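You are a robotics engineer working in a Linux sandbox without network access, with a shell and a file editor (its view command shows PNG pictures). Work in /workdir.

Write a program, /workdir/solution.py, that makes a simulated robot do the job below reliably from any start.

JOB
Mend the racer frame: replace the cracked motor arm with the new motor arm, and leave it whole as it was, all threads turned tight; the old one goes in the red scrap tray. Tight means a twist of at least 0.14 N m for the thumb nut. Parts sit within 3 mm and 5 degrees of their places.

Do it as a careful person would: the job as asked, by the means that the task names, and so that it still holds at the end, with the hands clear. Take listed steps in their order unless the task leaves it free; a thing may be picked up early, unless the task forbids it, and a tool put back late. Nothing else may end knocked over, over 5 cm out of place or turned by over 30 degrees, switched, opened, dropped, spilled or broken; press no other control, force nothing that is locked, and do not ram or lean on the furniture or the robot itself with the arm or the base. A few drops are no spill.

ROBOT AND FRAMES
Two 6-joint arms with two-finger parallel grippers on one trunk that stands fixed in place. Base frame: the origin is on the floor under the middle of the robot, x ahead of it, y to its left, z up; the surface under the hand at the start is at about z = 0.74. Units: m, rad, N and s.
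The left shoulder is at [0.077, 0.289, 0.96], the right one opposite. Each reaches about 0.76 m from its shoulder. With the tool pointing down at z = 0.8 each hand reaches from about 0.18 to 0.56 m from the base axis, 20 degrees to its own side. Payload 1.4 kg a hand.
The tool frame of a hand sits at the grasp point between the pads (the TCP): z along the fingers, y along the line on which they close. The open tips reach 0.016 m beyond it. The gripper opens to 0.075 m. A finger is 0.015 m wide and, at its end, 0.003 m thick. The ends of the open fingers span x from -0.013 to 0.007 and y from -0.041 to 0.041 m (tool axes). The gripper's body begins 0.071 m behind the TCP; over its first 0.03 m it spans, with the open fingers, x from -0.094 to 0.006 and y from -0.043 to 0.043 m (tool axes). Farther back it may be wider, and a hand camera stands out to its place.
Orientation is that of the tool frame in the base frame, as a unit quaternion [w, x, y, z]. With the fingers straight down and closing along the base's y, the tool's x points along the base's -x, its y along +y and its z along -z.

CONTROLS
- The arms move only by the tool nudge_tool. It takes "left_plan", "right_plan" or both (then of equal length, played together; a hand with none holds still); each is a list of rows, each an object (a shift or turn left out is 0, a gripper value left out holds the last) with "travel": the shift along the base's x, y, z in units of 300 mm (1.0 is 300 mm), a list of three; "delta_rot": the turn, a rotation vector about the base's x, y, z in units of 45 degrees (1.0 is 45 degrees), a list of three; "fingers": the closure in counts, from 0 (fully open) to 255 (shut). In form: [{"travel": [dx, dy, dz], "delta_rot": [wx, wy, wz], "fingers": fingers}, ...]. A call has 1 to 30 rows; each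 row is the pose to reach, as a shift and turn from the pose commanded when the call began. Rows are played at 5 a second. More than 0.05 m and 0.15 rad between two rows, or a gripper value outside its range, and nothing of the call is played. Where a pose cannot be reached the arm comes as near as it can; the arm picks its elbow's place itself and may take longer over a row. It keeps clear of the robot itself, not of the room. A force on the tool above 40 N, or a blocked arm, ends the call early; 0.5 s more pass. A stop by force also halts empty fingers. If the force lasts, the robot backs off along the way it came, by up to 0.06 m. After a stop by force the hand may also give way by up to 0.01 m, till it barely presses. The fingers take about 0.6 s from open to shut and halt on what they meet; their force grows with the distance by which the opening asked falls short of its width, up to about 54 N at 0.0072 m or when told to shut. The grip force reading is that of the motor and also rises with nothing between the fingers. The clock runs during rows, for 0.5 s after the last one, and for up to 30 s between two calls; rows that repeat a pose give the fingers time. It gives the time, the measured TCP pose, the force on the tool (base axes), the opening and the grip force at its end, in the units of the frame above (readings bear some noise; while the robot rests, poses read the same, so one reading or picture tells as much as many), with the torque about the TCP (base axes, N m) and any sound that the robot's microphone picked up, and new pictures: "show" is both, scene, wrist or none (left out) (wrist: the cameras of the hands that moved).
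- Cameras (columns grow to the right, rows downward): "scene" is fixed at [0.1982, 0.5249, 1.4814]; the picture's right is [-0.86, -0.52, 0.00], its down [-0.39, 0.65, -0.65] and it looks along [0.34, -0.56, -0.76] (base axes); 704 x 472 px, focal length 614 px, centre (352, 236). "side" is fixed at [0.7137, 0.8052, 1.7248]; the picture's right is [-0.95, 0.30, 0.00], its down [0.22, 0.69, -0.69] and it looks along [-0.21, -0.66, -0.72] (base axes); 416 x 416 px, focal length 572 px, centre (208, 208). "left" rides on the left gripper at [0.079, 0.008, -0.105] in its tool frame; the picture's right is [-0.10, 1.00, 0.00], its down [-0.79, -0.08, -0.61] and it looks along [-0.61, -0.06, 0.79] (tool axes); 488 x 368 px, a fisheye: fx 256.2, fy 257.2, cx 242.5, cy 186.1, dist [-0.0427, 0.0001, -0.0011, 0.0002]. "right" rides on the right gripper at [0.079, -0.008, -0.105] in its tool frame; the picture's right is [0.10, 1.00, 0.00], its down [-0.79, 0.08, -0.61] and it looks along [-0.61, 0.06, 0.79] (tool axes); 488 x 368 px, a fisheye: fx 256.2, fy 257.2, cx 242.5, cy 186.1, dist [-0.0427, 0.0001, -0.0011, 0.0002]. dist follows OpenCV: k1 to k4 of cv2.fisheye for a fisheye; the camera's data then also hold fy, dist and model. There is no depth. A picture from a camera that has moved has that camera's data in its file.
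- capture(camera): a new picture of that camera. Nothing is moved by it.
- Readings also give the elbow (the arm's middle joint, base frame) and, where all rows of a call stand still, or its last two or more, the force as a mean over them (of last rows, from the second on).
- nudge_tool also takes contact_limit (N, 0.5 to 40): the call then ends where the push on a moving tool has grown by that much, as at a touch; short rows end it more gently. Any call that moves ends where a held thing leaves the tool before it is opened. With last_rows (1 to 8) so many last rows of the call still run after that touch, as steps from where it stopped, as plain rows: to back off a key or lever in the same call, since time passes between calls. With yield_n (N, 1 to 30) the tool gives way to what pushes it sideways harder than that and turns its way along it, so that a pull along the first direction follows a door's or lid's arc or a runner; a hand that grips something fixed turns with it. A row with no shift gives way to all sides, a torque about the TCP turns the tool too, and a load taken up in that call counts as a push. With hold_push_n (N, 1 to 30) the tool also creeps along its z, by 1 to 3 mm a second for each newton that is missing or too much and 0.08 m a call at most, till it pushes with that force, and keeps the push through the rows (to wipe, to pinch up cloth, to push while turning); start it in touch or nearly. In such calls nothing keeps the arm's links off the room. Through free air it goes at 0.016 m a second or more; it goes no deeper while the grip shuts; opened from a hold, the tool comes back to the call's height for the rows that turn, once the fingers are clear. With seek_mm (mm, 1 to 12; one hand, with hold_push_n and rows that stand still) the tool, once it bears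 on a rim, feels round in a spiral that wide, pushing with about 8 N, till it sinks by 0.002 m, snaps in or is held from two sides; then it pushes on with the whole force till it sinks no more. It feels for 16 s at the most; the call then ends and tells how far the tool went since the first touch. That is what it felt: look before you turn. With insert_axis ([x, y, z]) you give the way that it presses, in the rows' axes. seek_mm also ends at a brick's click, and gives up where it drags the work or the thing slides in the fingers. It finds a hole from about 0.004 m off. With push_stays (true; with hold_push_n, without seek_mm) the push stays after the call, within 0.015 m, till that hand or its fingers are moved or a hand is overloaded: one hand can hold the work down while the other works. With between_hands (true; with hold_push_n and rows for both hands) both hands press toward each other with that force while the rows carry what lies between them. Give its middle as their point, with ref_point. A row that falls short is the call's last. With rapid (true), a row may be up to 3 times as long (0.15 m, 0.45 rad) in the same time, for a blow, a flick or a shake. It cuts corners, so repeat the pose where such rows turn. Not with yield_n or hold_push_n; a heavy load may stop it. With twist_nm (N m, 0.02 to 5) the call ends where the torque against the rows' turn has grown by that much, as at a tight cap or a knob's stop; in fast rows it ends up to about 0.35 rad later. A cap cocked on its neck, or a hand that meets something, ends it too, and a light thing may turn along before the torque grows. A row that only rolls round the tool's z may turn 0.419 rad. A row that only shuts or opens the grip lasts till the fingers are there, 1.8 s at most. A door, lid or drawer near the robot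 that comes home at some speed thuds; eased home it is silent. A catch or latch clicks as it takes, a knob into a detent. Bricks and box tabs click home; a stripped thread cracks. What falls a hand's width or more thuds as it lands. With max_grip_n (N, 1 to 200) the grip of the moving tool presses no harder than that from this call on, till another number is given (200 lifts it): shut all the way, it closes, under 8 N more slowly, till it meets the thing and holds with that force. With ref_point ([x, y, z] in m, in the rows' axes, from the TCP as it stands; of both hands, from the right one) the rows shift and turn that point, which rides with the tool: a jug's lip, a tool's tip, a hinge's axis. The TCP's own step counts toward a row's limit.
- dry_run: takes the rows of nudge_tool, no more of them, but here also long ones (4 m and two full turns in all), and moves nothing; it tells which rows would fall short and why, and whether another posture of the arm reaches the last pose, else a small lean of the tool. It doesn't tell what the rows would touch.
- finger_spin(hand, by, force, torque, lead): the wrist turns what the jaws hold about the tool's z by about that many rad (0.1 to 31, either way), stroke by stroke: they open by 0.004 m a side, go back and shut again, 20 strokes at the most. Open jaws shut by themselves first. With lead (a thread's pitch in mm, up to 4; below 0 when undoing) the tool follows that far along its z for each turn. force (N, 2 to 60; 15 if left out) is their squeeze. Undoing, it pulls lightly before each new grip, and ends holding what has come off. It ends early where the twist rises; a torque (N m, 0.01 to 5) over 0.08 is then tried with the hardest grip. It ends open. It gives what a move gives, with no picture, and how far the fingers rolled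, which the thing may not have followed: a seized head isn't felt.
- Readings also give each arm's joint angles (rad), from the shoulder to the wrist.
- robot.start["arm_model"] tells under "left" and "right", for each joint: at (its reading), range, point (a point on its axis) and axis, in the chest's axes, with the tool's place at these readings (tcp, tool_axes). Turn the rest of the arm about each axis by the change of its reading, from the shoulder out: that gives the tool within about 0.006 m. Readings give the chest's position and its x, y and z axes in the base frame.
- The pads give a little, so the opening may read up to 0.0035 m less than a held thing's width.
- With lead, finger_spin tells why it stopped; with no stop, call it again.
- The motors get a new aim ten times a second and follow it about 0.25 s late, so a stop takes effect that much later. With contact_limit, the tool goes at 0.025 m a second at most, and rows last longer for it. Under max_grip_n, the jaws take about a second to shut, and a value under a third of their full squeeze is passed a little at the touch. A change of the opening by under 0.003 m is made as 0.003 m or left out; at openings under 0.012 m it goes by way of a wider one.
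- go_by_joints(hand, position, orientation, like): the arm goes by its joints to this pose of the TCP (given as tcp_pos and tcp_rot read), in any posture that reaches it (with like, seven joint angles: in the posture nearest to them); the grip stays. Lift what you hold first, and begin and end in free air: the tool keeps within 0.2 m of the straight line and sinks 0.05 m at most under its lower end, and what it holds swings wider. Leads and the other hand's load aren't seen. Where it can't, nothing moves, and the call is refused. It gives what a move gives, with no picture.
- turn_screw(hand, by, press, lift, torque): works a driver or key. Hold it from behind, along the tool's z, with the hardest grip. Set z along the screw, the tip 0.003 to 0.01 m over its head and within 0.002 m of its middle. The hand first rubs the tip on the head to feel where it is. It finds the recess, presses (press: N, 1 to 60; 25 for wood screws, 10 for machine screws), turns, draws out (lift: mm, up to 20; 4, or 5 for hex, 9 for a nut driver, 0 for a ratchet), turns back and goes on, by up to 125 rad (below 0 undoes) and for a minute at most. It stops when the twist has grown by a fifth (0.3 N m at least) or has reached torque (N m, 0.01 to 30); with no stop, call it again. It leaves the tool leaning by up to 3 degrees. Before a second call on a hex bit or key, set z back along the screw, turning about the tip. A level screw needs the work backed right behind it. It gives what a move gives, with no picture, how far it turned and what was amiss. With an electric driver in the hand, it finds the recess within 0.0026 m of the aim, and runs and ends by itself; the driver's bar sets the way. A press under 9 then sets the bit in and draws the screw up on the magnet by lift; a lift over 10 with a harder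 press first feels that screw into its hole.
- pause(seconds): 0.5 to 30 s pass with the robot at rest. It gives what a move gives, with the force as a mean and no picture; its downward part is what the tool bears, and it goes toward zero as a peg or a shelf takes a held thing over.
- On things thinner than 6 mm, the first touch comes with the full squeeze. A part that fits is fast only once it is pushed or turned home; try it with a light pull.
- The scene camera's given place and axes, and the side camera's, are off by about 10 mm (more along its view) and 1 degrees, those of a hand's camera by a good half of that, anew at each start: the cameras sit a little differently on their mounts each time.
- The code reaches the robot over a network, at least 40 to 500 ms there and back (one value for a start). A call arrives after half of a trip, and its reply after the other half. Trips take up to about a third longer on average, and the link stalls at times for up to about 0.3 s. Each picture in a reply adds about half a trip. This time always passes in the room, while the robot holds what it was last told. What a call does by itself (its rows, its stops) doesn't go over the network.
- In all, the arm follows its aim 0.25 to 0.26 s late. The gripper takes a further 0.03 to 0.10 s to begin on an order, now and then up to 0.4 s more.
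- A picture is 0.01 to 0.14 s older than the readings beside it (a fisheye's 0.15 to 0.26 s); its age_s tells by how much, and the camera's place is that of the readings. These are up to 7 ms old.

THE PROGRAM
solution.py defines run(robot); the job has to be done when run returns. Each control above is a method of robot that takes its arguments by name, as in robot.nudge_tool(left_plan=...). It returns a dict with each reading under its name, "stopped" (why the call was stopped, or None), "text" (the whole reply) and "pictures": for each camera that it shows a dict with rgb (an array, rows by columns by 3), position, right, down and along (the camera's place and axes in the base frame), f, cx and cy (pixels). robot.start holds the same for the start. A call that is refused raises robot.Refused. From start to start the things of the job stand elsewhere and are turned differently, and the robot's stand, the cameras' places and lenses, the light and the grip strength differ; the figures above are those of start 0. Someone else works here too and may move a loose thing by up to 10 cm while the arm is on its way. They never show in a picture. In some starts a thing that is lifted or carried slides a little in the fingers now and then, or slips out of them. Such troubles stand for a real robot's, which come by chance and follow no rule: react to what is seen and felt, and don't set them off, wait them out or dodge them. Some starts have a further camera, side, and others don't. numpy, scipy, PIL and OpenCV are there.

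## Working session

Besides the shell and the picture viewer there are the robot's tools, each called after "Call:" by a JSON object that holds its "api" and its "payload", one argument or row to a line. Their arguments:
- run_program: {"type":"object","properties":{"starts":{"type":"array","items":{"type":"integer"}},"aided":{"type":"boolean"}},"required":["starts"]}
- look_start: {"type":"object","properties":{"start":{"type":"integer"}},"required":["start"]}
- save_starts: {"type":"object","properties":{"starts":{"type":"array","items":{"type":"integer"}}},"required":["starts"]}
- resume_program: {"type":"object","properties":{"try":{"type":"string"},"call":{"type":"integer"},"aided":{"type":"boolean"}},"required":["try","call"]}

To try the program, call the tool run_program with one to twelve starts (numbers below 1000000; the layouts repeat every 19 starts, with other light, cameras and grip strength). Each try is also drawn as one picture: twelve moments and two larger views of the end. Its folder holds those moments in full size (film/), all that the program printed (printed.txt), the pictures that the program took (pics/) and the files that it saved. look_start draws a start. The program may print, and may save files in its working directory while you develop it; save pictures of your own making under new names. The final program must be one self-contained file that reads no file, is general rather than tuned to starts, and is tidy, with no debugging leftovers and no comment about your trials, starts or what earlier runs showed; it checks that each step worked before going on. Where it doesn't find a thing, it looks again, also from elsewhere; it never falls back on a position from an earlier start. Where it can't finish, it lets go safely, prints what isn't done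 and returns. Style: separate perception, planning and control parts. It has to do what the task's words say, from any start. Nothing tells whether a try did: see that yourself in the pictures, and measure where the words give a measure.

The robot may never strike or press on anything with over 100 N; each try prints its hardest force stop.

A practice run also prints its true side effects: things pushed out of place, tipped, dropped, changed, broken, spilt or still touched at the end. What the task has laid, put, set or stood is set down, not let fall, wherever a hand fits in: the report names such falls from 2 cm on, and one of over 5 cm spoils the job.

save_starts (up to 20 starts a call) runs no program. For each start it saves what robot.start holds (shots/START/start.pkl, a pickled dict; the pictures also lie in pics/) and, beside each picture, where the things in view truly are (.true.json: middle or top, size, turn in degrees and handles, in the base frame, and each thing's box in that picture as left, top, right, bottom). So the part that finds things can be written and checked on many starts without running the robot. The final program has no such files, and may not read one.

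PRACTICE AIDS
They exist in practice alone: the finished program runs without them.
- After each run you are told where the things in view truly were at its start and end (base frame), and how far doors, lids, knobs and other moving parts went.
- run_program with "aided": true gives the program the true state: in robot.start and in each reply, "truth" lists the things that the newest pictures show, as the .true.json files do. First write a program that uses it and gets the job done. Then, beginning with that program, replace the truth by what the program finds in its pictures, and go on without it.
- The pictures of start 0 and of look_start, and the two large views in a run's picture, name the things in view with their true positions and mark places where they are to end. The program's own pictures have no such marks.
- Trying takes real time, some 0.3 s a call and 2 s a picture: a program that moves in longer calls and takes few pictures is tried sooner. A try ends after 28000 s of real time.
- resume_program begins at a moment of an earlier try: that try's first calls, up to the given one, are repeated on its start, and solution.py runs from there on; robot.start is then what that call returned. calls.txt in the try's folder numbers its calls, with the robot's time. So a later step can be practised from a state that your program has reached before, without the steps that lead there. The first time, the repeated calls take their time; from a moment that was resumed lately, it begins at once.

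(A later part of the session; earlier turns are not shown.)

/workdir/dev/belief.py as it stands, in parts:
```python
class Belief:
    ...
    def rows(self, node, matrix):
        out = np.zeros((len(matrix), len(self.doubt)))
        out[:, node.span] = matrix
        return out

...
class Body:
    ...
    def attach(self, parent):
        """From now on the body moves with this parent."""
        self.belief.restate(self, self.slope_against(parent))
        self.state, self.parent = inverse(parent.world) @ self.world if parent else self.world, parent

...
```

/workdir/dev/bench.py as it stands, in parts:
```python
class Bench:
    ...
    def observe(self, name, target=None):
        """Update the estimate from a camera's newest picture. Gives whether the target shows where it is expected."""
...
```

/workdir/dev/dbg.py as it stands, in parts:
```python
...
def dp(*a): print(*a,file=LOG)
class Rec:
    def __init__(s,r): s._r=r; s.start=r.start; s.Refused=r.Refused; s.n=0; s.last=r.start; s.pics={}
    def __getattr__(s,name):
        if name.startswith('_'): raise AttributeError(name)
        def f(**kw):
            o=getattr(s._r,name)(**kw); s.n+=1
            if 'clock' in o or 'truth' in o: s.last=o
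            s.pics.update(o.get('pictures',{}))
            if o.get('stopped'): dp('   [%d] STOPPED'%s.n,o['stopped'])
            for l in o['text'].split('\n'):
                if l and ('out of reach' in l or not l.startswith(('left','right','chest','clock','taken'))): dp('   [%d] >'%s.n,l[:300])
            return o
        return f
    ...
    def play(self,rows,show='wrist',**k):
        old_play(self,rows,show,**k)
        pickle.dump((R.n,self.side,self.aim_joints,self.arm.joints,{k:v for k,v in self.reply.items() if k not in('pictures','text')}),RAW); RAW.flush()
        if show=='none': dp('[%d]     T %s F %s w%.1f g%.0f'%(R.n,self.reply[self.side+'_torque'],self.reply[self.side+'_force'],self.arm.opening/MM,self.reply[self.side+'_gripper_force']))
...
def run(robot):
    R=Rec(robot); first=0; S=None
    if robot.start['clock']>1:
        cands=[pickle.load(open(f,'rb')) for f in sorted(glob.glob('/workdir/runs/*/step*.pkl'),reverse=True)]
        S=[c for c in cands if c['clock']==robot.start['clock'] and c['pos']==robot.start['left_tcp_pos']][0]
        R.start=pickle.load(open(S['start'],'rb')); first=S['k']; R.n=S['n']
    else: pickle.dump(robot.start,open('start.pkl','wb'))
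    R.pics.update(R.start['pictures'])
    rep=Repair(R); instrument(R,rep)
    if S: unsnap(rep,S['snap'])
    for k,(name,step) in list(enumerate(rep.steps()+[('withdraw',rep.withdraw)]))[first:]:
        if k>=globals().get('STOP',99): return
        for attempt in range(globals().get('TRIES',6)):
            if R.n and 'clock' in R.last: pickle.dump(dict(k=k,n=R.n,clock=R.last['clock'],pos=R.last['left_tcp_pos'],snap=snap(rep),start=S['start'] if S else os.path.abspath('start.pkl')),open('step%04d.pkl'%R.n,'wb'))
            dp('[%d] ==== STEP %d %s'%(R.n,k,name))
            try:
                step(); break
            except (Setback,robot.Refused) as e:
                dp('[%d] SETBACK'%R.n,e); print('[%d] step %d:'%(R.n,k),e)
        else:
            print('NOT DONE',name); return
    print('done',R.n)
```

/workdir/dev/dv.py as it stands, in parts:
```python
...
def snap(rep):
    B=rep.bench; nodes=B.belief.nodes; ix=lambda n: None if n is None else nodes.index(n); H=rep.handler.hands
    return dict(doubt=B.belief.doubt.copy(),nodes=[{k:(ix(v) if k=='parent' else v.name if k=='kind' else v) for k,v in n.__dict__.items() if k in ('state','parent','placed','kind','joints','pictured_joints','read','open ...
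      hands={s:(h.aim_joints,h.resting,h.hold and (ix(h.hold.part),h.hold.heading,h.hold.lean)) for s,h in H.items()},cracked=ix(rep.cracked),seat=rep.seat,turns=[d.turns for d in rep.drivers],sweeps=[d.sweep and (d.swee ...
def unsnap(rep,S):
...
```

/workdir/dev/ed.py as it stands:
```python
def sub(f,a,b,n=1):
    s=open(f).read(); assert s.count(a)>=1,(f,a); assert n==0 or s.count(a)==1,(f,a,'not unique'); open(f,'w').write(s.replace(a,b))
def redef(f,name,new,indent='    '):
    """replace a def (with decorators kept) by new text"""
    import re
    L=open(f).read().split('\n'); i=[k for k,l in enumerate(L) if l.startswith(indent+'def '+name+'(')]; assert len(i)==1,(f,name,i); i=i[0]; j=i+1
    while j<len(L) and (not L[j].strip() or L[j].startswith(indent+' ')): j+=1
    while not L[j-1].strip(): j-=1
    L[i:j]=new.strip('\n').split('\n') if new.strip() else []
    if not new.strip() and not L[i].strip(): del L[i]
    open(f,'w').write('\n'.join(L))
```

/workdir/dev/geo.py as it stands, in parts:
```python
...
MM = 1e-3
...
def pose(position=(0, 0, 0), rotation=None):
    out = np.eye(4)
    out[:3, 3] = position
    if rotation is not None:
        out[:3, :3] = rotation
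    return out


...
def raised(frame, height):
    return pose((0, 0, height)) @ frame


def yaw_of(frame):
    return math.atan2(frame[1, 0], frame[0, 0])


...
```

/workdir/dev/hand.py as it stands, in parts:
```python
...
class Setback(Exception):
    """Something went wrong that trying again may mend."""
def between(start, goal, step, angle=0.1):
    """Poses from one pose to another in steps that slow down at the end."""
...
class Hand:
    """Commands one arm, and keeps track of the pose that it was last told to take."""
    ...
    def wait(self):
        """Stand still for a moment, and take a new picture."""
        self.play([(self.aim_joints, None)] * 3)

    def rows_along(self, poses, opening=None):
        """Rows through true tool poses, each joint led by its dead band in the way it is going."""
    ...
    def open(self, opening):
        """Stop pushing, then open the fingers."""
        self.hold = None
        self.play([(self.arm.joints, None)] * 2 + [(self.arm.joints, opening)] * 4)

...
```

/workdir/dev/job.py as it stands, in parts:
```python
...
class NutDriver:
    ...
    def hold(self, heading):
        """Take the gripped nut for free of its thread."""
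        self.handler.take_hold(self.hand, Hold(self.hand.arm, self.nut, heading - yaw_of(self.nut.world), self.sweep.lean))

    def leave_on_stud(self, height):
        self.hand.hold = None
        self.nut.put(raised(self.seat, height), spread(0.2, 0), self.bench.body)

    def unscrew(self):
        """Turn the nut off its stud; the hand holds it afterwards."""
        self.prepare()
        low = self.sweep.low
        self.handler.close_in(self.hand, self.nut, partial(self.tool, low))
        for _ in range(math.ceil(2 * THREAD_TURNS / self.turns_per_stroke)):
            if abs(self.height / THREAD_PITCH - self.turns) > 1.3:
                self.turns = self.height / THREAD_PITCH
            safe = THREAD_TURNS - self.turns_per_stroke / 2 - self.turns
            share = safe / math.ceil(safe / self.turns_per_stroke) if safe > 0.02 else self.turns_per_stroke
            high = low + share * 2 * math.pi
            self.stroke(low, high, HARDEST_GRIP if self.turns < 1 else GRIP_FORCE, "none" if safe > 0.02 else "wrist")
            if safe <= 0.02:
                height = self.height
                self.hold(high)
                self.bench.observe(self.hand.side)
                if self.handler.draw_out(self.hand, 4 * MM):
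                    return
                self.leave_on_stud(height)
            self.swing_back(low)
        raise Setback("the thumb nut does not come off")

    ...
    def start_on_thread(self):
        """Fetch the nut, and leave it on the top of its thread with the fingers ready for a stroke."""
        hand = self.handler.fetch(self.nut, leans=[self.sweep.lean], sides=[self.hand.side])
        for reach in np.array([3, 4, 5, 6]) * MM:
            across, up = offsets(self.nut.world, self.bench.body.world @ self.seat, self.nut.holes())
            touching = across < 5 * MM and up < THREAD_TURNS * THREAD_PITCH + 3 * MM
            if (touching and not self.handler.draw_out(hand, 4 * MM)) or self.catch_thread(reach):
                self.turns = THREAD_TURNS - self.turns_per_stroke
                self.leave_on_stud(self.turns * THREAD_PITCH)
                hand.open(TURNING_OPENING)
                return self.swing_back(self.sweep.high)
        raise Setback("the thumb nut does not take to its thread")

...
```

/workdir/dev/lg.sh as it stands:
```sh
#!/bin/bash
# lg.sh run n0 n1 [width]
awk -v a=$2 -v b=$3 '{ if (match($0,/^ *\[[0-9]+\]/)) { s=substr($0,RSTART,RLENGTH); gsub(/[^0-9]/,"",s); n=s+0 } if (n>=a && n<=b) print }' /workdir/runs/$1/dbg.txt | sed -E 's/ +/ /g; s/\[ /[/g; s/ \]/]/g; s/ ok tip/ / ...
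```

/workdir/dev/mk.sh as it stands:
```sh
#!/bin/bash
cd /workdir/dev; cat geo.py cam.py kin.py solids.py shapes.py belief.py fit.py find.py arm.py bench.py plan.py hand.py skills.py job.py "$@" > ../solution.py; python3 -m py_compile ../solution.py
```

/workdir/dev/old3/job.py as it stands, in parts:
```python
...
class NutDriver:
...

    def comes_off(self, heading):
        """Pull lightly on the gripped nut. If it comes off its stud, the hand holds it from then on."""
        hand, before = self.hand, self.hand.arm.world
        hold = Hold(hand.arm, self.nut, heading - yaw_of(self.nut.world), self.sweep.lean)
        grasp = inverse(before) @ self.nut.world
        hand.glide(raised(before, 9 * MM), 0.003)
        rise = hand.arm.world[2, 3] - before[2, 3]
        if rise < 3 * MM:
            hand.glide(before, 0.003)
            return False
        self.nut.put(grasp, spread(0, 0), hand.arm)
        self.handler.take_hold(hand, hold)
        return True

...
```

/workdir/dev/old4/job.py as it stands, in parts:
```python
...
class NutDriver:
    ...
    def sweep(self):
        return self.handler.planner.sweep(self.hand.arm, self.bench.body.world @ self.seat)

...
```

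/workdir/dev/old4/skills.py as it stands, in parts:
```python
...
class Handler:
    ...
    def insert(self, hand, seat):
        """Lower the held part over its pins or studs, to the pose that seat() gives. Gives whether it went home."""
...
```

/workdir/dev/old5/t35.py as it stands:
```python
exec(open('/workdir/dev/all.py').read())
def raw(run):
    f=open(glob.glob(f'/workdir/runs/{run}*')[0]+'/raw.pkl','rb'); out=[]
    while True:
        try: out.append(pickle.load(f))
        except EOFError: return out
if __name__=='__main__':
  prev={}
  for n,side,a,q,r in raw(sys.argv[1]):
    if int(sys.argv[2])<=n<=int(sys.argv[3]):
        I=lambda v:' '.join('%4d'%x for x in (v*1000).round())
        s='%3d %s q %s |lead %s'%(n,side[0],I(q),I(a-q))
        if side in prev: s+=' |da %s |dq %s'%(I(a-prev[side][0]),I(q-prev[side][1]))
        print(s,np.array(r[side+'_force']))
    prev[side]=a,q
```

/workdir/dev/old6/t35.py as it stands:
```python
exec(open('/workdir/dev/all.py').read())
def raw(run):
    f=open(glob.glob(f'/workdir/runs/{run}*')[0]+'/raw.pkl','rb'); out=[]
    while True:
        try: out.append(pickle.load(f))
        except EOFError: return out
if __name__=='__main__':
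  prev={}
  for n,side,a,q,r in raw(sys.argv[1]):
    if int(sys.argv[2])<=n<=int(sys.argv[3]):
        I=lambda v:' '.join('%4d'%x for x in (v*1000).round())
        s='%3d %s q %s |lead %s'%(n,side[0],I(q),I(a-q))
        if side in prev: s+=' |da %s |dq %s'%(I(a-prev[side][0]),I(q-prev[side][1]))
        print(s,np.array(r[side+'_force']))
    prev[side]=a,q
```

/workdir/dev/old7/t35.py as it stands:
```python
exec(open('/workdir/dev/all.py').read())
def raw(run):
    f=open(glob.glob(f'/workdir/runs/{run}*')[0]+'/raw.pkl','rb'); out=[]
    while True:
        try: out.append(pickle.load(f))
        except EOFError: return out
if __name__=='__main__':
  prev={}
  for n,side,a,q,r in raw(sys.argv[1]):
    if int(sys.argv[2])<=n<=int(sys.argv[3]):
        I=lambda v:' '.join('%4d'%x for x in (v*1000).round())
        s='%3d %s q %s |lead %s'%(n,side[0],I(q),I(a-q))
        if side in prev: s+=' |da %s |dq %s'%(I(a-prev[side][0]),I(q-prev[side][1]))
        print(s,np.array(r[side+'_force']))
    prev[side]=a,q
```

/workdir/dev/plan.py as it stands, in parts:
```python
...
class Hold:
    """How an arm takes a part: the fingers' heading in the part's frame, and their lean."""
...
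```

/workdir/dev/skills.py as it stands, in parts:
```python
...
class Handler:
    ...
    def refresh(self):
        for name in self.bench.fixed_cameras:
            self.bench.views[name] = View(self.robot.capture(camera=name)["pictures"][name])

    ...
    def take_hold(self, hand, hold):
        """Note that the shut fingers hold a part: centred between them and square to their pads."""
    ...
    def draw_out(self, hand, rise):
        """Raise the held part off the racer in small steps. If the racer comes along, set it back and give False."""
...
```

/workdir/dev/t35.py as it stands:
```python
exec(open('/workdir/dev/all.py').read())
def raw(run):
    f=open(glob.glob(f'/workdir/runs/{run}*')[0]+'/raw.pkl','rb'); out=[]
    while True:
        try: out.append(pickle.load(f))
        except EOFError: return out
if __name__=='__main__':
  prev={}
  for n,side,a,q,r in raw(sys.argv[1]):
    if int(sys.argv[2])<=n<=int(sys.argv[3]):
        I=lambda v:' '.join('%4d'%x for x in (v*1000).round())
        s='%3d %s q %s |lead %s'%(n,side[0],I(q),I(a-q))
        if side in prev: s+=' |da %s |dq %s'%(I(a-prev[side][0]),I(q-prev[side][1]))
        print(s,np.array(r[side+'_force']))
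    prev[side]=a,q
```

```bash
cd /workdir/dev; python3 - <<'E'
exec(open('/workdir/dev/t35.py').read().split('if __name__')[0])
for run,n in (('016_start51',199),('019_start58',220),('019_start72',154)):
    R=raw(run); print(run,[ (x[0],x[4]['left_tcp_pos']) for x in R if n-1<=x[0]<=n+1])
E
./lg.sh 016_start51 199 206 170 | grep true | head -2;  ./lg.sh 019_start58 220 230 170 | grep true | head -2; grep -c "" ../runs/01[56]*/printed.txt | head -0; grep -h -i -E "slid|slip" ../runs/01[0-6]*/printed.txt | sort | uniq -c
```

```text
016_start51 [(198, [0.5065, 0.4436, 0.767])]
019_start58 [(219, [0.473, 0.3073, 0.7729]), (221, [0.4717, 0.3075, 0.8337])]
019_start72 [(155, [0.5064, 0.3432, 0.8192])]
[225]  [468.5 310.4 80.4 1.1] w17.9 F[-0.4 0.5 1.8] racer 869/967 (plate 149/179 new 22/24) n0 106/121 | thumb true [471 307 8] y-144 t0 err [-2.2 3.2 0.]
[228]  [469.6 311.1 78.4 0.3] w39.1 F[-2.9 0.4 0.3] racer 904/1023 (plate 135/174 new 24/35) n0 108/124 | thumb true [471 307 8] y-144 t0 err [-2.6 3.5 0.]
```

```bash
cd /workdir/dev; cat > /tmp/e.py <<'E'
import sys; sys.path.insert(0,'/workdir/dev')
from ed import *
redef('job.py','hold','''
    def take_off(self, heading):
        """Take the gripped nut for free of its thread."""
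        self.handler.take_hold(self.hand, Hold(self.hand.arm, self.nut, heading - yaw_of(self.nut.world), self.sweep.lean))
''')
redef('job.py','take_off','''
    def comes_off(self, heading):
        """Try whether the gripped nut lifts off its stud. If it does, the hand holds it."""
        height, free = self.height, False
        try:
            self.handler.take_hold(self.hand, Hold(self.hand.arm, self.nut, heading - yaw_of(self.nut.world), self.sweep.lean))
            self.bench.observe(self.hand.side)
            free = self.handler.draw_out(self.hand, 3.5 * MM)
        finally:
            if not free:
                self.leave_on_stud(height)
        return free
''')
sub('job.py','''            if safe <= 0.02:
                height = self.height
                self.hold(high)
                self.bench.observe(self.hand.side)
                if self.handler.draw_out(self.hand, 4 * MM):
                    return
                self.leave_on_stud(height)
''','''            if safe <= 0.02 and self.comes_off(high):
                return
''')
sub('job.py',"draw_out(hand, 4 * MM))","draw_out(hand, 3.5 * MM))")
sub('dbg.py','''    if S: unsnap(rep,S['snap'])
''','''    if S: unsnap(rep,S['snap'])
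    drops=dict(globals().get('DROPS',{}).get(int(os.getcwd().split('start')[-1]) if 'start' in os.getcwd() else -1,{})); old_travel=Hand.travel
    def travel(self,goal,opening=None):
        if self.hold and k in drops:
            up,dx,dy=drops.pop(k); part=self.hold.part; dp('[%d] INJECT DROP'%R.n)
            top=pose((dx*MM,dy*MM,up*MM))@self.arm.world; rows=self.rows_along(between(self.arm.world,raised(top,0.02),0.012))
            self.hold=None; m=max(1,round(up/12))
            self.play([(j,None if i<m else (part.kind.width+10)*MM) for i,(j,_) in enumerate(rows[:m+2])]+[(rows[m+1][0],None)]*4)
            self.lose(part) if hasattr(self,'lose') else (part.attach(None),setattr(part,'placed',False))
            rep.handler.refresh(); dp('[%d] DROPPED'%R.n,[(t['name'],t['centre'],t['yaw'],t.get('tilt')) for t in R.last['truth'] if t['name']==part.kind.name])
            if globals().get('STOP_AT_DROP'): raise SystemExit_()
            raise Setback(f"the {part.kind.name} slipped out of the fingers")
        old_travel(self,goal,opening)
    Hand.travel=travel
''')
sub('dbg.py','''            except (Setback,robot.Refused) as e:
''','''            except SystemExit_:
                pickle.dump(dict(k=k,n=R.n,clock=R.last['clock'],pos=R.last['left_tcp_pos'],snap=snap(rep),start=S['start'] if S else os.path.abspath('start.pkl')),open('step%04d.pkl'%R.n,'wb')); return
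            except (Setback,robot.Refused) as e:
''')
sub('dbg.py',"class Rec:","class SystemExit_(Exception): pass\nclass Rec:")
E
python3 /tmp/e.py; cat > opt.py <<'E'
TRIES=5
STOP_AT_DROP=True
DROPS={83:{2:(30,0,0)},84:{3:(25,0,0)},93:{4:(25,0,0)},86:{3:(30,-6,6)},76:{3:(20,3,-3)},78:{2:(40,-5,5)},80:{4:(35,5,-5)},87:{4:(20,0,-8)},89:{3:(35,-10,3)},92:{1:(30,0,0)},94:{1:(25,3,5)},88:{4:(30,-5,0)}}
E
./mk.sh dv.py dbg.py opt.py; cat ../runs/019_start57/calls.txt | head -3; python3 - <<'E'
import pickle
f=open('/workdir/runs/019_start57/raw.pkl','rb'); print(list(pickle.load(f)[4]))
E
```

```text
1 6.1 s nudge_tool
2 10.8 s nudge_tool
3 12.8 s nudge_tool
['stopped', 'clock', 'left_tcp_pos', 'left_tcp_rot', 'left_force', 'left_torque', 'left_grip_width', 'left_gripper_force', 'left_joint angles', 'left_elbow', 'right_tcp_pos', 'right_tcp_rot', 'right_force', 'right_torque', 'right_grip_width', 'right_gripper_force', 'right_joint angles', 'right_elbow', "right joints allow a turn about the tool's z of", 'chest position', 'chest axes', 'truth']
```

```bash
cd /workdir/dev; python3 - <<'E'
from ed import *
sub('dbg.py',"            if globals().get('STOP_AT_DROP'): raise SystemExit_()\n","            self.wait(); dp('[%d] DROPPED'%R.n,[(t['name'],t['centre'],t['yaw'],t.get('tilt')) for t in R.last['truth'] if t['name']==part.kind.name])\n            if globals().get('STOP_AT_DROP'): raise SystemExit_()\n")
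E
./mk.sh dv.py dbg.py opt.py
```

```text
(no output)
```

Call:
{"api": "run_program", "payload": {
  "starts": [83,84,93,86,76,78,80,87,89,92,94,88],
  "aided": true
}}

```text
start 83: the program ran to its end; ended at 590 s after 171 calls; force stops 0; side effects: none; picture: runs/020_start83/film.png
truly, at the start (base frame, m): motor arm middle [0.579, 0.001, 0.78], turned -45.0 degrees; motor arm middle [0.579, 0.099, 0.78], turned 45.0 degrees; motor arm middle [0.481, 0.099, 0.78], turned 135.0 degrees; motor arm middle [0.538, 0.241, 0.757], turned 44.0 degrees; clamp plate middle [0.53, 0.05, 0.779], turned -90.0 degrees; thumb nut middle [0.478, 0.05, 0.781], turned -90.0 degrees; thumb nut middle [0.582, 0.05, 0.781], turned -90.0 degrees; cracked motor arm middle [0.481, 0.001, 0.78], turned -135.0 degrees; red scrap tray top [0.52, -0.2, 0.744], turned -90.0 degrees; receiver box middle [0.315, 0.07, 0.755], turned -96.0 degrees; racer body middle [0.53, 0.05, 0.763], turned -90.0 degrees; scrap tray middle [0.52, -0.2, 0.754], turned -90.0 degrees
truly, at the end (base frame, m): motor arm middle [0.58, 0.001, 0.78], turned -44.0 degrees; motor arm middle [0.579, 0.099, 0.78], turned 44.0 degrees; motor arm middle [0.481, 0.099, 0.78], turned 134.0 degrees; motor arm middle [0.538, 0.241, 0.757], turned 44.0 degrees; clamp plate middle [0.531, 0.05, 0.779], turned -90.0 degrees; thumb nut middle [0.374, -0.008, 0.748], turned -92.0 degrees; thumb nut middle [0.57, 0.015, 0.777], turned 14.0 degrees; cracked motor arm middle [0.482, -0.001, 0.78], turned -133.0 degrees; red scrap tray top [0.52, -0.2, 0.744], turned -90.0 degrees; racer body middle [0.53, 0.05, 0.763], turned -90.0 degrees; scrap tray middle [0.52, -0.2, 0.754], turned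 -90.0 degrees; receiver box middle [0.315, 0.07, 0.755], turned -96.0 degrees; leaflet middle [0.846, 0.155, 0.873], turned -86.0 degrees

start 84: the program ran to its end; ended at 517 s after 131 calls; force stops 0; side effects: none; picture: runs/020_start84/film.png
truly, at the start (base frame, m): motor arm middle [0.579, 0.001, 0.78], turned -45.0 degrees; motor arm middle [0.579, 0.099, 0.78], turned 45.0 degrees; motor arm middle [0.481, 0.099, 0.78], turned 135.0 degrees; motor arm middle [0.437, 0.292, 0.757], turned -145.0 degrees; clamp plate middle [0.53, 0.05, 0.779], turned -90.0 degrees; thumb nut middle [0.478, 0.05, 0.781], turned -90.0 degrees; thumb nut middle [0.582, 0.05, 0.781], turned -90.0 degrees; cracked motor arm middle [0.481, 0.001, 0.78], turned -135.0 degrees; red scrap tray top [0.52, -0.2, 0.744], turned -90.0 degrees; receiver box middle [0.315, 0.07, 0.755], turned -96.0 degrees; scrap tray middle [0.52, -0.2, 0.754], turned -90.0 degrees; racer body middle [0.53, 0.05, 0.763], turned -90.0 degrees
truly, at the end (base frame, m): motor arm middle [0.58, 0.002, 0.78], turned -44.0 degrees; motor arm middle [0.58, 0.1, 0.78], turned 46.0 degrees; motor arm middle [0.481, 0.099, 0.78], turned 136.0 degrees; motor arm middle [0.437, 0.292, 0.757], turned -145.0 degrees; clamp plate middle [0.529, 0.06, 0.787], turned -85.0 degrees; thumb nut middle [0.414, 0.073, 0.748], turned -96.0 degrees; thumb nut middle [0.406, 0.01, 0.748], turned -81.0 degrees; cracked motor arm middle [0.482, 0.0, 0.78], turned -133.0 degrees; red scrap tray top [0.52, -0.2, 0.744], turned -90.0 degrees; racer body middle [0.53, 0.05, 0.763], turned -90.0 degrees; receiver box middle [0.315, 0.07, 0.755], turned -96.0 degrees; scrap tray middle [0.52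, -0.2, 0.754], turned -90.0 degrees; leaflet middle [0.835, 0.101, 0.873], turned -89.0 degrees

start 93: the program ran to its end; ended at 564 s after 154 calls; force stops 0; side effects: none; picture: runs/020_start93/film.png
truly, at the start (base frame, m): motor arm middle [0.579, 0.051, 0.78], turned -45.0 degrees; motor arm middle [0.579, 0.149, 0.78], turned 45.0 degrees; motor arm middle [0.481, 0.149, 0.78], turned 135.0 degrees; motor arm middle [0.454, 0.282, 0.757], turned 148.0 degrees; clamp plate middle [0.53, 0.1, 0.779], turned -90.0 degrees; thumb nut middle [0.478, 0.1, 0.781], turned -90.0 degrees; thumb nut middle [0.582, 0.1, 0.781], turned -90.0 degrees; cracked motor arm middle [0.481, 0.051, 0.78], turned -135.0 degrees; red scrap tray top [0.52, -0.15, 0.744], turned -90.0 degrees; receiver box middle [0.315, 0.12, 0.755], turned -96.0 degrees; racer body middle [0.53, 0.1, 0.763], turned -90.0 degrees; scrap tray middle [0.52, -0.15, 0.754], turned -90.0 degrees
truly, at the end (base frame, m): motor arm middle [0.579, 0.051, 0.78], turned -45.0 degrees; motor arm middle [0.579, 0.149, 0.78], turned 45.0 degrees; motor arm middle [0.481, 0.149, 0.78], turned 135.0 degrees; motor arm middle [0.454, 0.282, 0.757], turned 148.0 degrees; clamp plate middle [0.351, -0.044, 0.75], turned -91.0 degrees; thumb nut middle [0.375, 0.1, 0.748], turned -91.0 degrees; thumb nut middle [0.383, 0.034, 0.748], turned -76.0 degrees; cracked motor arm middle [0.478, 0.044, 0.784], turned -131.0 degrees; red scrap tray top [0.52, -0.15, 0.744], turned -90.0 degrees; racer body middle [0.53, 0.1, 0.763], turned -90.0 degrees; receiver box middle [0.315, 0.12, 0.755], turned -96.0 degrees; scrap tray middle [0.52, -0.15, 0.754], turned -90.0 degrees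; leaflet middle [0.781, 0.113, 0.873], turned -85.0 degrees

start 86: the program ran to its end; ended at 501 s after 120 calls; force stops 0; side effects: none; picture: runs/020_start86/film.png
truly, at the start (base frame, m): motor arm middle [0.529, 0.001, 0.78], turned -45.0 degrees; motor arm middle [0.529, 0.099, 0.78], turned 45.0 degrees; motor arm middle [0.431, 0.099, 0.78], turned 135.0 degrees; motor arm middle [0.246, 0.276, 0.757], turned 63.0 degrees; clamp plate middle [0.48, 0.05, 0.779], turned -90.0 degrees; thumb nut middle [0.428, 0.05, 0.781], turned -90.0 degrees; thumb nut middle [0.532, 0.05, 0.781], turned -90.0 degrees; cracked motor arm middle [0.431, 0.001, 0.78], turned -135.0 degrees; red scrap tray top [0.47, -0.2, 0.744], turned -90.0 degrees; receiver box middle [0.265, 0.07, 0.755], turned -96.0 degrees; racer body middle [0.48, 0.05, 0.763], turned -90.0 degrees; scrap tray middle [0.47, -0.2, 0.754], turned -90.0 degrees
truly, at the end (base frame, m): motor arm middle [0.53, 0.002, 0.78], turned -43.0 degrees; motor arm middle [0.529, 0.099, 0.78], turned 44.0 degrees; motor arm middle [0.43, 0.099, 0.78], turned 135.0 degrees; motor arm middle [0.246, 0.276, 0.757], turned 63.0 degrees; clamp plate middle [0.469, 0.062, 0.787], turned -90.0 degrees; thumb nut middle [0.477, 0.179, 0.748], turned -96.0 degrees; thumb nut middle [0.327, -0.013, 0.748], turned -71.0 degrees; cracked motor arm middle [0.432, 0.0, 0.78], turned -133.0 degrees; red scrap tray top [0.47, -0.2, 0.744], turned -90.0 degrees; racer body middle [0.48, 0.05, 0.763], turned -90.0 degrees; receiver box middle [0.265, 0.07, 0.755], turned -96.0 degrees; scrap tray middle [0.47, -0.2, 0.754], turned -90.0 degrees; leaflet middle [0.756, 0.169, 0.873],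 turned -85.0 degrees

start 76: the program ran to its end; ended at 548 s after 131 calls; force stops 0; side effects: none; picture: runs/020_start76/film.png
truly, at the start (base frame, m): motor arm middle [0.579, 0.001, 0.78], turned -45.0 degrees; motor arm middle [0.579, 0.099, 0.78], turned 45.0 degrees; motor arm middle [0.481, 0.099, 0.78], turned 135.0 degrees; motor arm middle [0.464, 0.253, 0.757], turned -74.0 degrees; clamp plate middle [0.53, 0.05, 0.779], turned -90.0 degrees; thumb nut middle [0.478, 0.05, 0.781], turned -90.0 degrees; thumb nut middle [0.582, 0.05, 0.781], turned -90.0 degrees; cracked motor arm middle [0.481, 0.001, 0.78], turned -135.0 degrees; red scrap tray top [0.52, -0.2, 0.744], turned -90.0 degrees; receiver box middle [0.315, 0.07, 0.755], turned -96.0 degrees; racer body middle [0.53, 0.05, 0.763], turned -90.0 degrees; scrap tray middle [0.52, -0.2, 0.754], turned -90.0 degrees
truly, at the end (base frame, m): motor arm middle [0.58, 0.002, 0.78], turned -43.0 degrees; motor arm middle [0.579, 0.099, 0.78], turned 44.0 degrees; motor arm middle [0.481, 0.099, 0.78], turned 135.0 degrees; motor arm middle [0.464, 0.253, 0.757], turned -74.0 degrees; clamp plate middle [0.522, 0.064, 0.786], turned -89.0 degrees; thumb nut middle [0.368, 0.027, 0.748], turned -96.0 degrees; thumb nut middle [0.385, -0.049, 0.748], turned -82.0 degrees; cracked motor arm middle [0.482, -0.001, 0.78], turned -133.0 degrees; red scrap tray top [0.52, -0.2, 0.744], turned -90.0 degrees; racer body middle [0.53, 0.05, 0.763], turned -89.0 degrees; receiver box middle [0.315, 0.07, 0.755], turned -96.0 degrees; scrap tray middle [0.52, -0.2, 0.754], turned -90.0 degrees; leaflet middle [0.816, 0.025, 0.873], turned -88.0 degrees

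start 78: the program ran to its end; ended at 444 s after 95 calls; force stops 0; side effects: none; picture: runs/020_start78/film.png
truly, at the start (base frame, m): motor arm middle [0.579, 0.101, 0.78], turned -45.0 degrees; motor arm middle [0.579, 0.199, 0.78], turned 45.0 degrees; motor arm middle [0.481, 0.199, 0.78], turned 135.0 degrees; motor arm middle [0.444, 0.423, 0.757], turned -127.0 degrees; clamp plate middle [0.53, 0.15, 0.779], turned -90.0 degrees; thumb nut middle [0.478, 0.15, 0.781], turned -90.0 degrees; thumb nut middle [0.582, 0.15, 0.781], turned -90.0 degrees; cracked motor arm middle [0.481, 0.101, 0.78], turned -135.0 degrees; red scrap tray top [0.52, -0.1, 0.744], turned -90.0 degrees; receiver box middle [0.315, 0.17, 0.755], turned -96.0 degrees; scrap tray middle [0.52, -0.1, 0.754], turned -90.0 degrees; racer body middle [0.53, 0.15, 0.763], turned -90.0 degrees
truly, at the end (base frame, m): motor arm middle [0.579, 0.101, 0.78], turned -46.0 degrees; motor arm middle [0.579, 0.2, 0.78], turned 46.0 degrees; motor arm middle [0.481, 0.199, 0.78], turned 135.0 degrees; motor arm middle [0.444, 0.423, 0.757], turned -127.0 degrees; clamp plate middle [0.529, 0.15, 0.779], turned -90.0 degrees; thumb nut middle [0.525, 0.303, 0.748], turned -93.0 degrees; thumb nut middle [0.557, 0.157, 0.786], turned -160.0 degrees; cracked motor arm middle [0.482, 0.099, 0.78], turned -132.0 degrees; red scrap tray top [0.52, -0.1, 0.744], turned -90.0 degrees; racer body middle [0.53, 0.15, 0.763], turned -89.0 degrees; leaflet middle [0.839, 0.119, 0.873], turned -100.0 degrees; scrap tray middle [0.52, -0.1, 0.754], turned -90.0 degrees; receiver box middle [0.315, 0.17, 0.755], turned -96.0 degrees

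start 80: the program ran to its end; ended at 557 s after 147 calls; force stops 0; side effects: none; picture: runs/020_start80/film.png
truly, at the start (base frame, m): motor arm middle [0.579, 0.101, 0.78], turned -45.0 degrees; motor arm middle [0.579, 0.199, 0.78], turned 45.0 degrees; motor arm middle [0.481, 0.199, 0.78], turned 135.0 degrees; motor arm middle [0.514, 0.387, 0.757], turned 166.0 degrees; clamp plate middle [0.53, 0.15, 0.779], turned -90.0 degrees; thumb nut middle [0.478, 0.15, 0.781], turned -90.0 degrees; thumb nut middle [0.582, 0.15, 0.781], turned -90.0 degrees; cracked motor arm middle [0.481, 0.101, 0.78], turned -135.0 degrees; red scrap tray top [0.52, -0.1, 0.744], turned -90.0 degrees; receiver box middle [0.315, 0.17, 0.755], turned -96.0 degrees; scrap tray middle [0.52, -0.1, 0.754], turned -90.0 degrees; racer body middle [0.53, 0.15, 0.763], turned -90.0 degrees
truly, at the end (base frame, m): motor arm middle [0.579, 0.101, 0.78], turned -45.0 degrees; motor arm middle [0.579, 0.199, 0.78], turned 44.0 degrees; motor arm middle [0.48, 0.199, 0.78], turned 136.0 degrees; motor arm middle [0.514, 0.387, 0.757], turned 166.0 degrees; clamp plate middle [0.403, 0.315, 0.75], turned -89.0 degrees; thumb nut middle [0.518, 0.299, 0.748], turned -98.0 degrees; thumb nut middle [0.38, 0.108, 0.748], turned -84.0 degrees; cracked motor arm middle [0.508, 0.065, 0.766], turned -116.0 degrees; red scrap tray top [0.52, -0.1, 0.744], turned -90.0 degrees; racer body middle [0.53, 0.15, 0.763], turned -90.0 degrees; receiver box middle [0.315, 0.17, 0.755], turned -96.0 degrees; scrap tray middle [0.52, -0.1, 0.754], turned -90.0 degrees; leaflet middle [0.827, 0.248, 0.873], turned -101.0 degrees

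start 87: the program ran to its end; ended at 572 s after 166 calls; force stops 0; side effects: none; picture: runs/020_start87/film.png
truly, at the start (base frame, m): motor arm middle [0.579, 0.051, 0.78], turned -45.0 degrees; motor arm middle [0.579, 0.149, 0.78], turned 45.0 degrees; motor arm middle [0.481, 0.149, 0.78], turned 135.0 degrees; motor arm middle [0.41, 0.352, 0.757], turned -131.0 degrees; clamp plate middle [0.53, 0.1, 0.779], turned -90.0 degrees; thumb nut middle [0.478, 0.1, 0.781], turned -90.0 degrees; thumb nut middle [0.582, 0.1, 0.781], turned -90.0 degrees; cracked motor arm middle [0.481, 0.051, 0.78], turned -135.0 degrees; red scrap tray top [0.52, -0.15, 0.744], turned -90.0 degrees; receiver box middle [0.315, 0.12, 0.755], turned -96.0 degrees; racer body middle [0.53, 0.1, 0.763], turned -90.0 degrees; scrap tray middle [0.52, -0.15, 0.754], turned -90.0 degrees
truly, at the end (base frame, m): motor arm middle [0.58, 0.051, 0.78], turned -43.0 degrees; motor arm middle [0.579, 0.149, 0.78], turned 45.0 degrees; motor arm middle [0.48, 0.148, 0.78], turned 136.0 degrees; motor arm middle [0.41, 0.352, 0.757], turned -131.0 degrees; clamp plate middle [0.403, 0.251, 0.75], turned -90.0 degrees; thumb nut middle [0.522, 0.252, 0.748], turned -97.0 degrees; thumb nut middle [0.381, 0.05, 0.748], turned -75.0 degrees; cracked motor arm middle [0.506, 0.003, 0.764], turned -125.0 degrees; red scrap tray top [0.52, -0.15, 0.744], turned -90.0 degrees; racer body middle [0.53, 0.1, 0.763], turned -90.0 degrees; receiver box middle [0.315, 0.12, 0.755], turned -96.0 degrees; scrap tray middle [0.52, -0.15, 0.754], turned -90.0 degrees; leaflet middle [0.825, 0.006, 0.873], turned -83.0 degrees

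start 89: the program ran to its end; ended at 564 s after 129 calls; force stops 0; side effects: none; picture: runs/020_start89/film.png
truly, at the start (base frame, m): motor arm middle [0.579, 0.051, 0.78], turned -45.0 degrees; motor arm middle [0.579, 0.149, 0.78], turned 45.0 degrees; motor arm middle [0.481, 0.149, 0.78], turned 135.0 degrees; motor arm middle [0.511, 0.445, 0.757], turned -68.0 degrees; clamp plate middle [0.53, 0.1, 0.779], turned -90.0 degrees; thumb nut middle [0.478, 0.1, 0.781], turned -90.0 degrees; thumb nut middle [0.582, 0.1, 0.781], turned -90.0 degrees; cracked motor arm middle [0.481, 0.051, 0.78], turned -135.0 degrees; red scrap tray top [0.52, -0.15, 0.744], turned -90.0 degrees; receiver box middle [0.315, 0.12, 0.755], turned -96.0 degrees; scrap tray middle [0.52, -0.15, 0.754], turned -90.0 degrees; racer body middle [0.53, 0.1, 0.763], turned -90.0 degrees
truly, at the end (base frame, m): motor arm middle [0.579, 0.051, 0.78], turned -44.0 degrees; motor arm middle [0.58, 0.148, 0.78], turned 44.0 degrees; motor arm middle [0.481, 0.149, 0.78], turned 135.0 degrees; motor arm middle [0.511, 0.445, 0.757], turned -68.0 degrees; clamp plate middle [0.518, 0.115, 0.786], turned -90.0 degrees; thumb nut middle [0.407, 0.123, 0.748], turned -97.0 degrees; thumb nut middle [0.397, 0.061, 0.748], turned -78.0 degrees; cracked motor arm middle [0.482, 0.05, 0.78], turned -133.0 degrees; red scrap tray top [0.52, -0.15, 0.744], turned -90.0 degrees; racer body middle [0.53, 0.1, 0.763], turned -90.0 degrees; receiver box middle [0.315, 0.12, 0.755], turned -96.0 degrees; scrap tray middle [0.52, -0.15, 0.754], turned -90.0 degrees; leaflet middle [0.8, 0.014, 0.873], turned -106.0 degrees

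start 92: the program ran to its end; ended at 246 s after 57 calls; force stops 0; side effects: none; picture: runs/020_start92/film.png
truly, at the start (base frame, m): motor arm middle [0.529, 0.001, 0.78], turned -45.0 degrees; motor arm middle [0.529, 0.099, 0.78], turned 45.0 degrees; motor arm middle [0.431, 0.099, 0.78], turned 135.0 degrees; motor arm middle [0.537, 0.252, 0.757], turned -112.0 degrees; clamp plate middle [0.48, 0.05, 0.779], turned -90.0 degrees; thumb nut middle [0.428, 0.05, 0.781], turned -90.0 degrees; thumb nut middle [0.532, 0.05, 0.781], turned -90.0 degrees; cracked motor arm middle [0.431, 0.001, 0.78], turned -135.0 degrees; red scrap tray top [0.47, -0.2, 0.744], turned -90.0 degrees; receiver box middle [0.265, 0.07, 0.755], turned -96.0 degrees; scrap tray middle [0.47, -0.2, 0.754], turned -90.0 degrees; racer body middle [0.48, 0.05, 0.763], turned -90.0 degrees
truly, at the end (base frame, m): motor arm middle [0.529, 0.001, 0.78], turned -46.0 degrees; motor arm middle [0.528, 0.1, 0.78], turned 45.0 degrees; motor arm middle [0.43, 0.098, 0.78], turned 136.0 degrees; motor arm middle [0.537, 0.252, 0.757], turned -112.0 degrees; clamp plate middle [0.48, 0.05, 0.779], turned -89.0 degrees; thumb nut middle [0.428, 0.049, 0.787], turned -69.0 degrees; thumb nut middle [0.532, 0.051, 0.781], turned -89.0 degrees; cracked motor arm middle [0.431, 0.0, 0.78], turned -134.0 degrees; red scrap tray top [0.47, -0.2, 0.744], turned -90.0 degrees; racer body middle [0.48, 0.05, 0.763], turned -89.0 degrees; receiver box middle [0.265, 0.07, 0.755], turned -96.0 degrees; scrap tray middle [0.47, -0.2, 0.754], turned -90.0 degrees; leaflet middle [0.767, -0.089, 0.873], turned -95.0 degrees

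start 94: the program ran to its end; ended at 220 s after 48 calls; force stops 0; side effects: none; picture: runs/020_start94/film.png
truly, at the start (base frame, m): motor arm middle [0.529, 0.001, 0.78], turned -45.0 degrees; motor arm middle [0.529, 0.099, 0.78], turned 45.0 degrees; motor arm middle [0.431, 0.099, 0.78], turned 135.0 degrees; motor arm middle [0.566, 0.369, 0.757], turned -124.0 degrees; clamp plate middle [0.48, 0.05, 0.779], turned -90.0 degrees; thumb nut middle [0.428, 0.05, 0.781], turned -90.0 degrees; thumb nut middle [0.532, 0.05, 0.781], turned -90.0 degrees; cracked motor arm middle [0.431, 0.001, 0.78], turned -135.0 degrees; red scrap tray top [0.47, -0.2, 0.744], turned -90.0 degrees; receiver box middle [0.265, 0.07, 0.755], turned -96.0 degrees; racer body middle [0.48, 0.05, 0.763], turned -90.0 degrees; scrap tray middle [0.47, -0.2, 0.754], turned -90.0 degrees
truly, at the end (base frame, m): motor arm middle [0.529, 0.002, 0.78], turned -44.0 degrees; motor arm middle [0.528, 0.101, 0.78], turned 47.0 degrees; motor arm middle [0.43, 0.098, 0.78], turned 136.0 degrees; motor arm middle [0.566, 0.369, 0.757], turned -124.0 degrees; clamp plate middle [0.48, 0.05, 0.779], turned -89.0 degrees; thumb nut middle [0.41, 0.092, 0.756], turned -173.0 degrees; thumb nut middle [0.532, 0.051, 0.781], turned -89.0 degrees; cracked motor arm middle [0.431, 0.0, 0.78], turned -134.0 degrees; red scrap tray top [0.47, -0.2, 0.744], turned -90.0 degrees; racer body middle [0.48, 0.05, 0.763], turned -89.0 degrees; receiver box middle [0.265, 0.07, 0.755], turned -96.0 degrees; scrap tray middle [0.47, -0.2, 0.754], turned -90.0 degrees; leaflet middle [0.795, -0.021, 0.873], turned -86.0 degrees

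start 88: the program ran to its end; ended at 520 s after 135 calls; force stops 0; side effects: none; picture: runs/020_start88/film.png
truly, at the start (base frame, m): motor arm middle [0.529, 0.051, 0.78], turned -45.0 degrees; motor arm middle [0.529, 0.149, 0.78], turned 45.0 degrees; motor arm middle [0.431, 0.149, 0.78], turned 135.0 degrees; motor arm middle [0.313, 0.333, 0.757], turned 179.0 degrees; clamp plate middle [0.48, 0.1, 0.779], turned -90.0 degrees; thumb nut middle [0.428, 0.1, 0.781], turned -90.0 degrees; thumb nut middle [0.532, 0.1, 0.781], turned -90.0 degrees; cracked motor arm middle [0.431, 0.051, 0.78], turned -135.0 degrees; red scrap tray top [0.47, -0.15, 0.744], turned -90.0 degrees; receiver box middle [0.265, 0.12, 0.755], turned -96.0 degrees; racer body middle [0.48, 0.1, 0.763], turned -90.0 degrees; scrap tray middle [0.47, -0.15, 0.754], turned -90.0 degrees
truly, at the end (base frame, m): motor arm middle [0.53, 0.052, 0.78], turned -43.0 degrees; motor arm middle [0.529, 0.149, 0.78], turned 45.0 degrees; motor arm middle [0.431, 0.149, 0.78], turned 135.0 degrees; motor arm middle [0.313, 0.333, 0.757], turned 179.0 degrees; clamp plate middle [0.367, 0.25, 0.75], turned -90.0 degrees; thumb nut middle [0.484, 0.252, 0.748], turned -92.0 degrees; thumb nut middle [0.332, 0.064, 0.748], turned -78.0 degrees; cracked motor arm middle [0.425, 0.044, 0.784], turned -131.0 degrees; red scrap tray top [0.47, -0.15, 0.744], turned -90.0 degrees; racer body middle [0.48, 0.1, 0.763], turned -90.0 degrees; receiver box middle [0.265, 0.12, 0.755], turned -96.0 degrees; scrap tray middle [0.47, -0.15, 0.754], turned -90.0 degrees; leaflet middle [0.779, 0.165, 0.873], turned -94.0 degrees
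```

```bash
cd /workdir/dev; for d in ../runs/020_*; do echo -n "${d: -7} "; cat $d/printed.txt | tr '\n' ';'; grep DROPPED $d/dbg.txt | tail -1 | cut -c1-200; done; python3 - <<'E'
import cv2,glob,numpy as np
ims=[]
for s in (83,78,94,92,84,86,76,89,93,88,80,87):
    fs=sorted(glob.glob(f'/workdir/runs/020_start{s}/pics/*_left.png')+glob.glob(f'/workdir/runs/020_start{s}/pics/*_right.png'),key=lambda f:int(f.split('/')[-1].split('_')[0]))
    im=cv2.imread(fs[-1])[0:270,70:420].copy(); cv2.putText(im,str(s),(5,20),0,0.7,(255,255,255),2); ims.append(im)
cv2.imwrite('/workdir/v/s.png',np.vstack([np.hstack(ims[i:i+4]) for i in (0,4,8)]))
E
```

```text
start76 [131] DROPPED [('clamp plate', [0.522, 0.064, 0.786], -89.0, 21)]
start78 [95] DROPPED [('thumb nut', [0.525, 0.303, 0.748], -93.0, 0), ('thumb nut', [0.557, 0.157, 0.786], -160.0, 121)]
start80 [147] DROPPED [('cracked motor arm', [0.508, 0.065, 0.766], -116.0, 10)]
start83 [171] DROPPED [('thumb nut', [0.374, -0.008, 0.748], -92.0, 0), ('thumb nut', [0.57, 0.015, 0.777], 14.0, 180)]
start84 [131] DROPPED [('clamp plate', [0.529, 0.06, 0.787], -85.0, 21)]
start86 [120] DROPPED [('clamp plate', [0.469, 0.062, 0.787], -90.0, 22)]
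start87 [166] DROPPED [('cracked motor arm', [0.506, 0.003, 0.764], -125.0, 8)]
start88 [135] DROPPED [('cracked motor arm', [0.425, 0.044, 0.784], -131.0, 4)]
start89 [129] DROPPED [('clamp plate', [0.518, 0.115, 0.786], -90.0, 19)]
start92 [57] DROPPED [('thumb nut', [0.428, 0.049, 0.787], -69.0, 0), ('thumb nut', [0.532, 0.051, 0.781], -89.0, 0)]
start93 [154] DROPPED [('cracked motor arm', [0.478, 0.044, 0.784], -131.0, 5)]
start94 [48] DROPPED [('thumb nut', [0.41, 0.092, 0.756], -173.0, 53), ('thumb nut', [0.532, 0.051, 0.781], -89.0, 0)]
```

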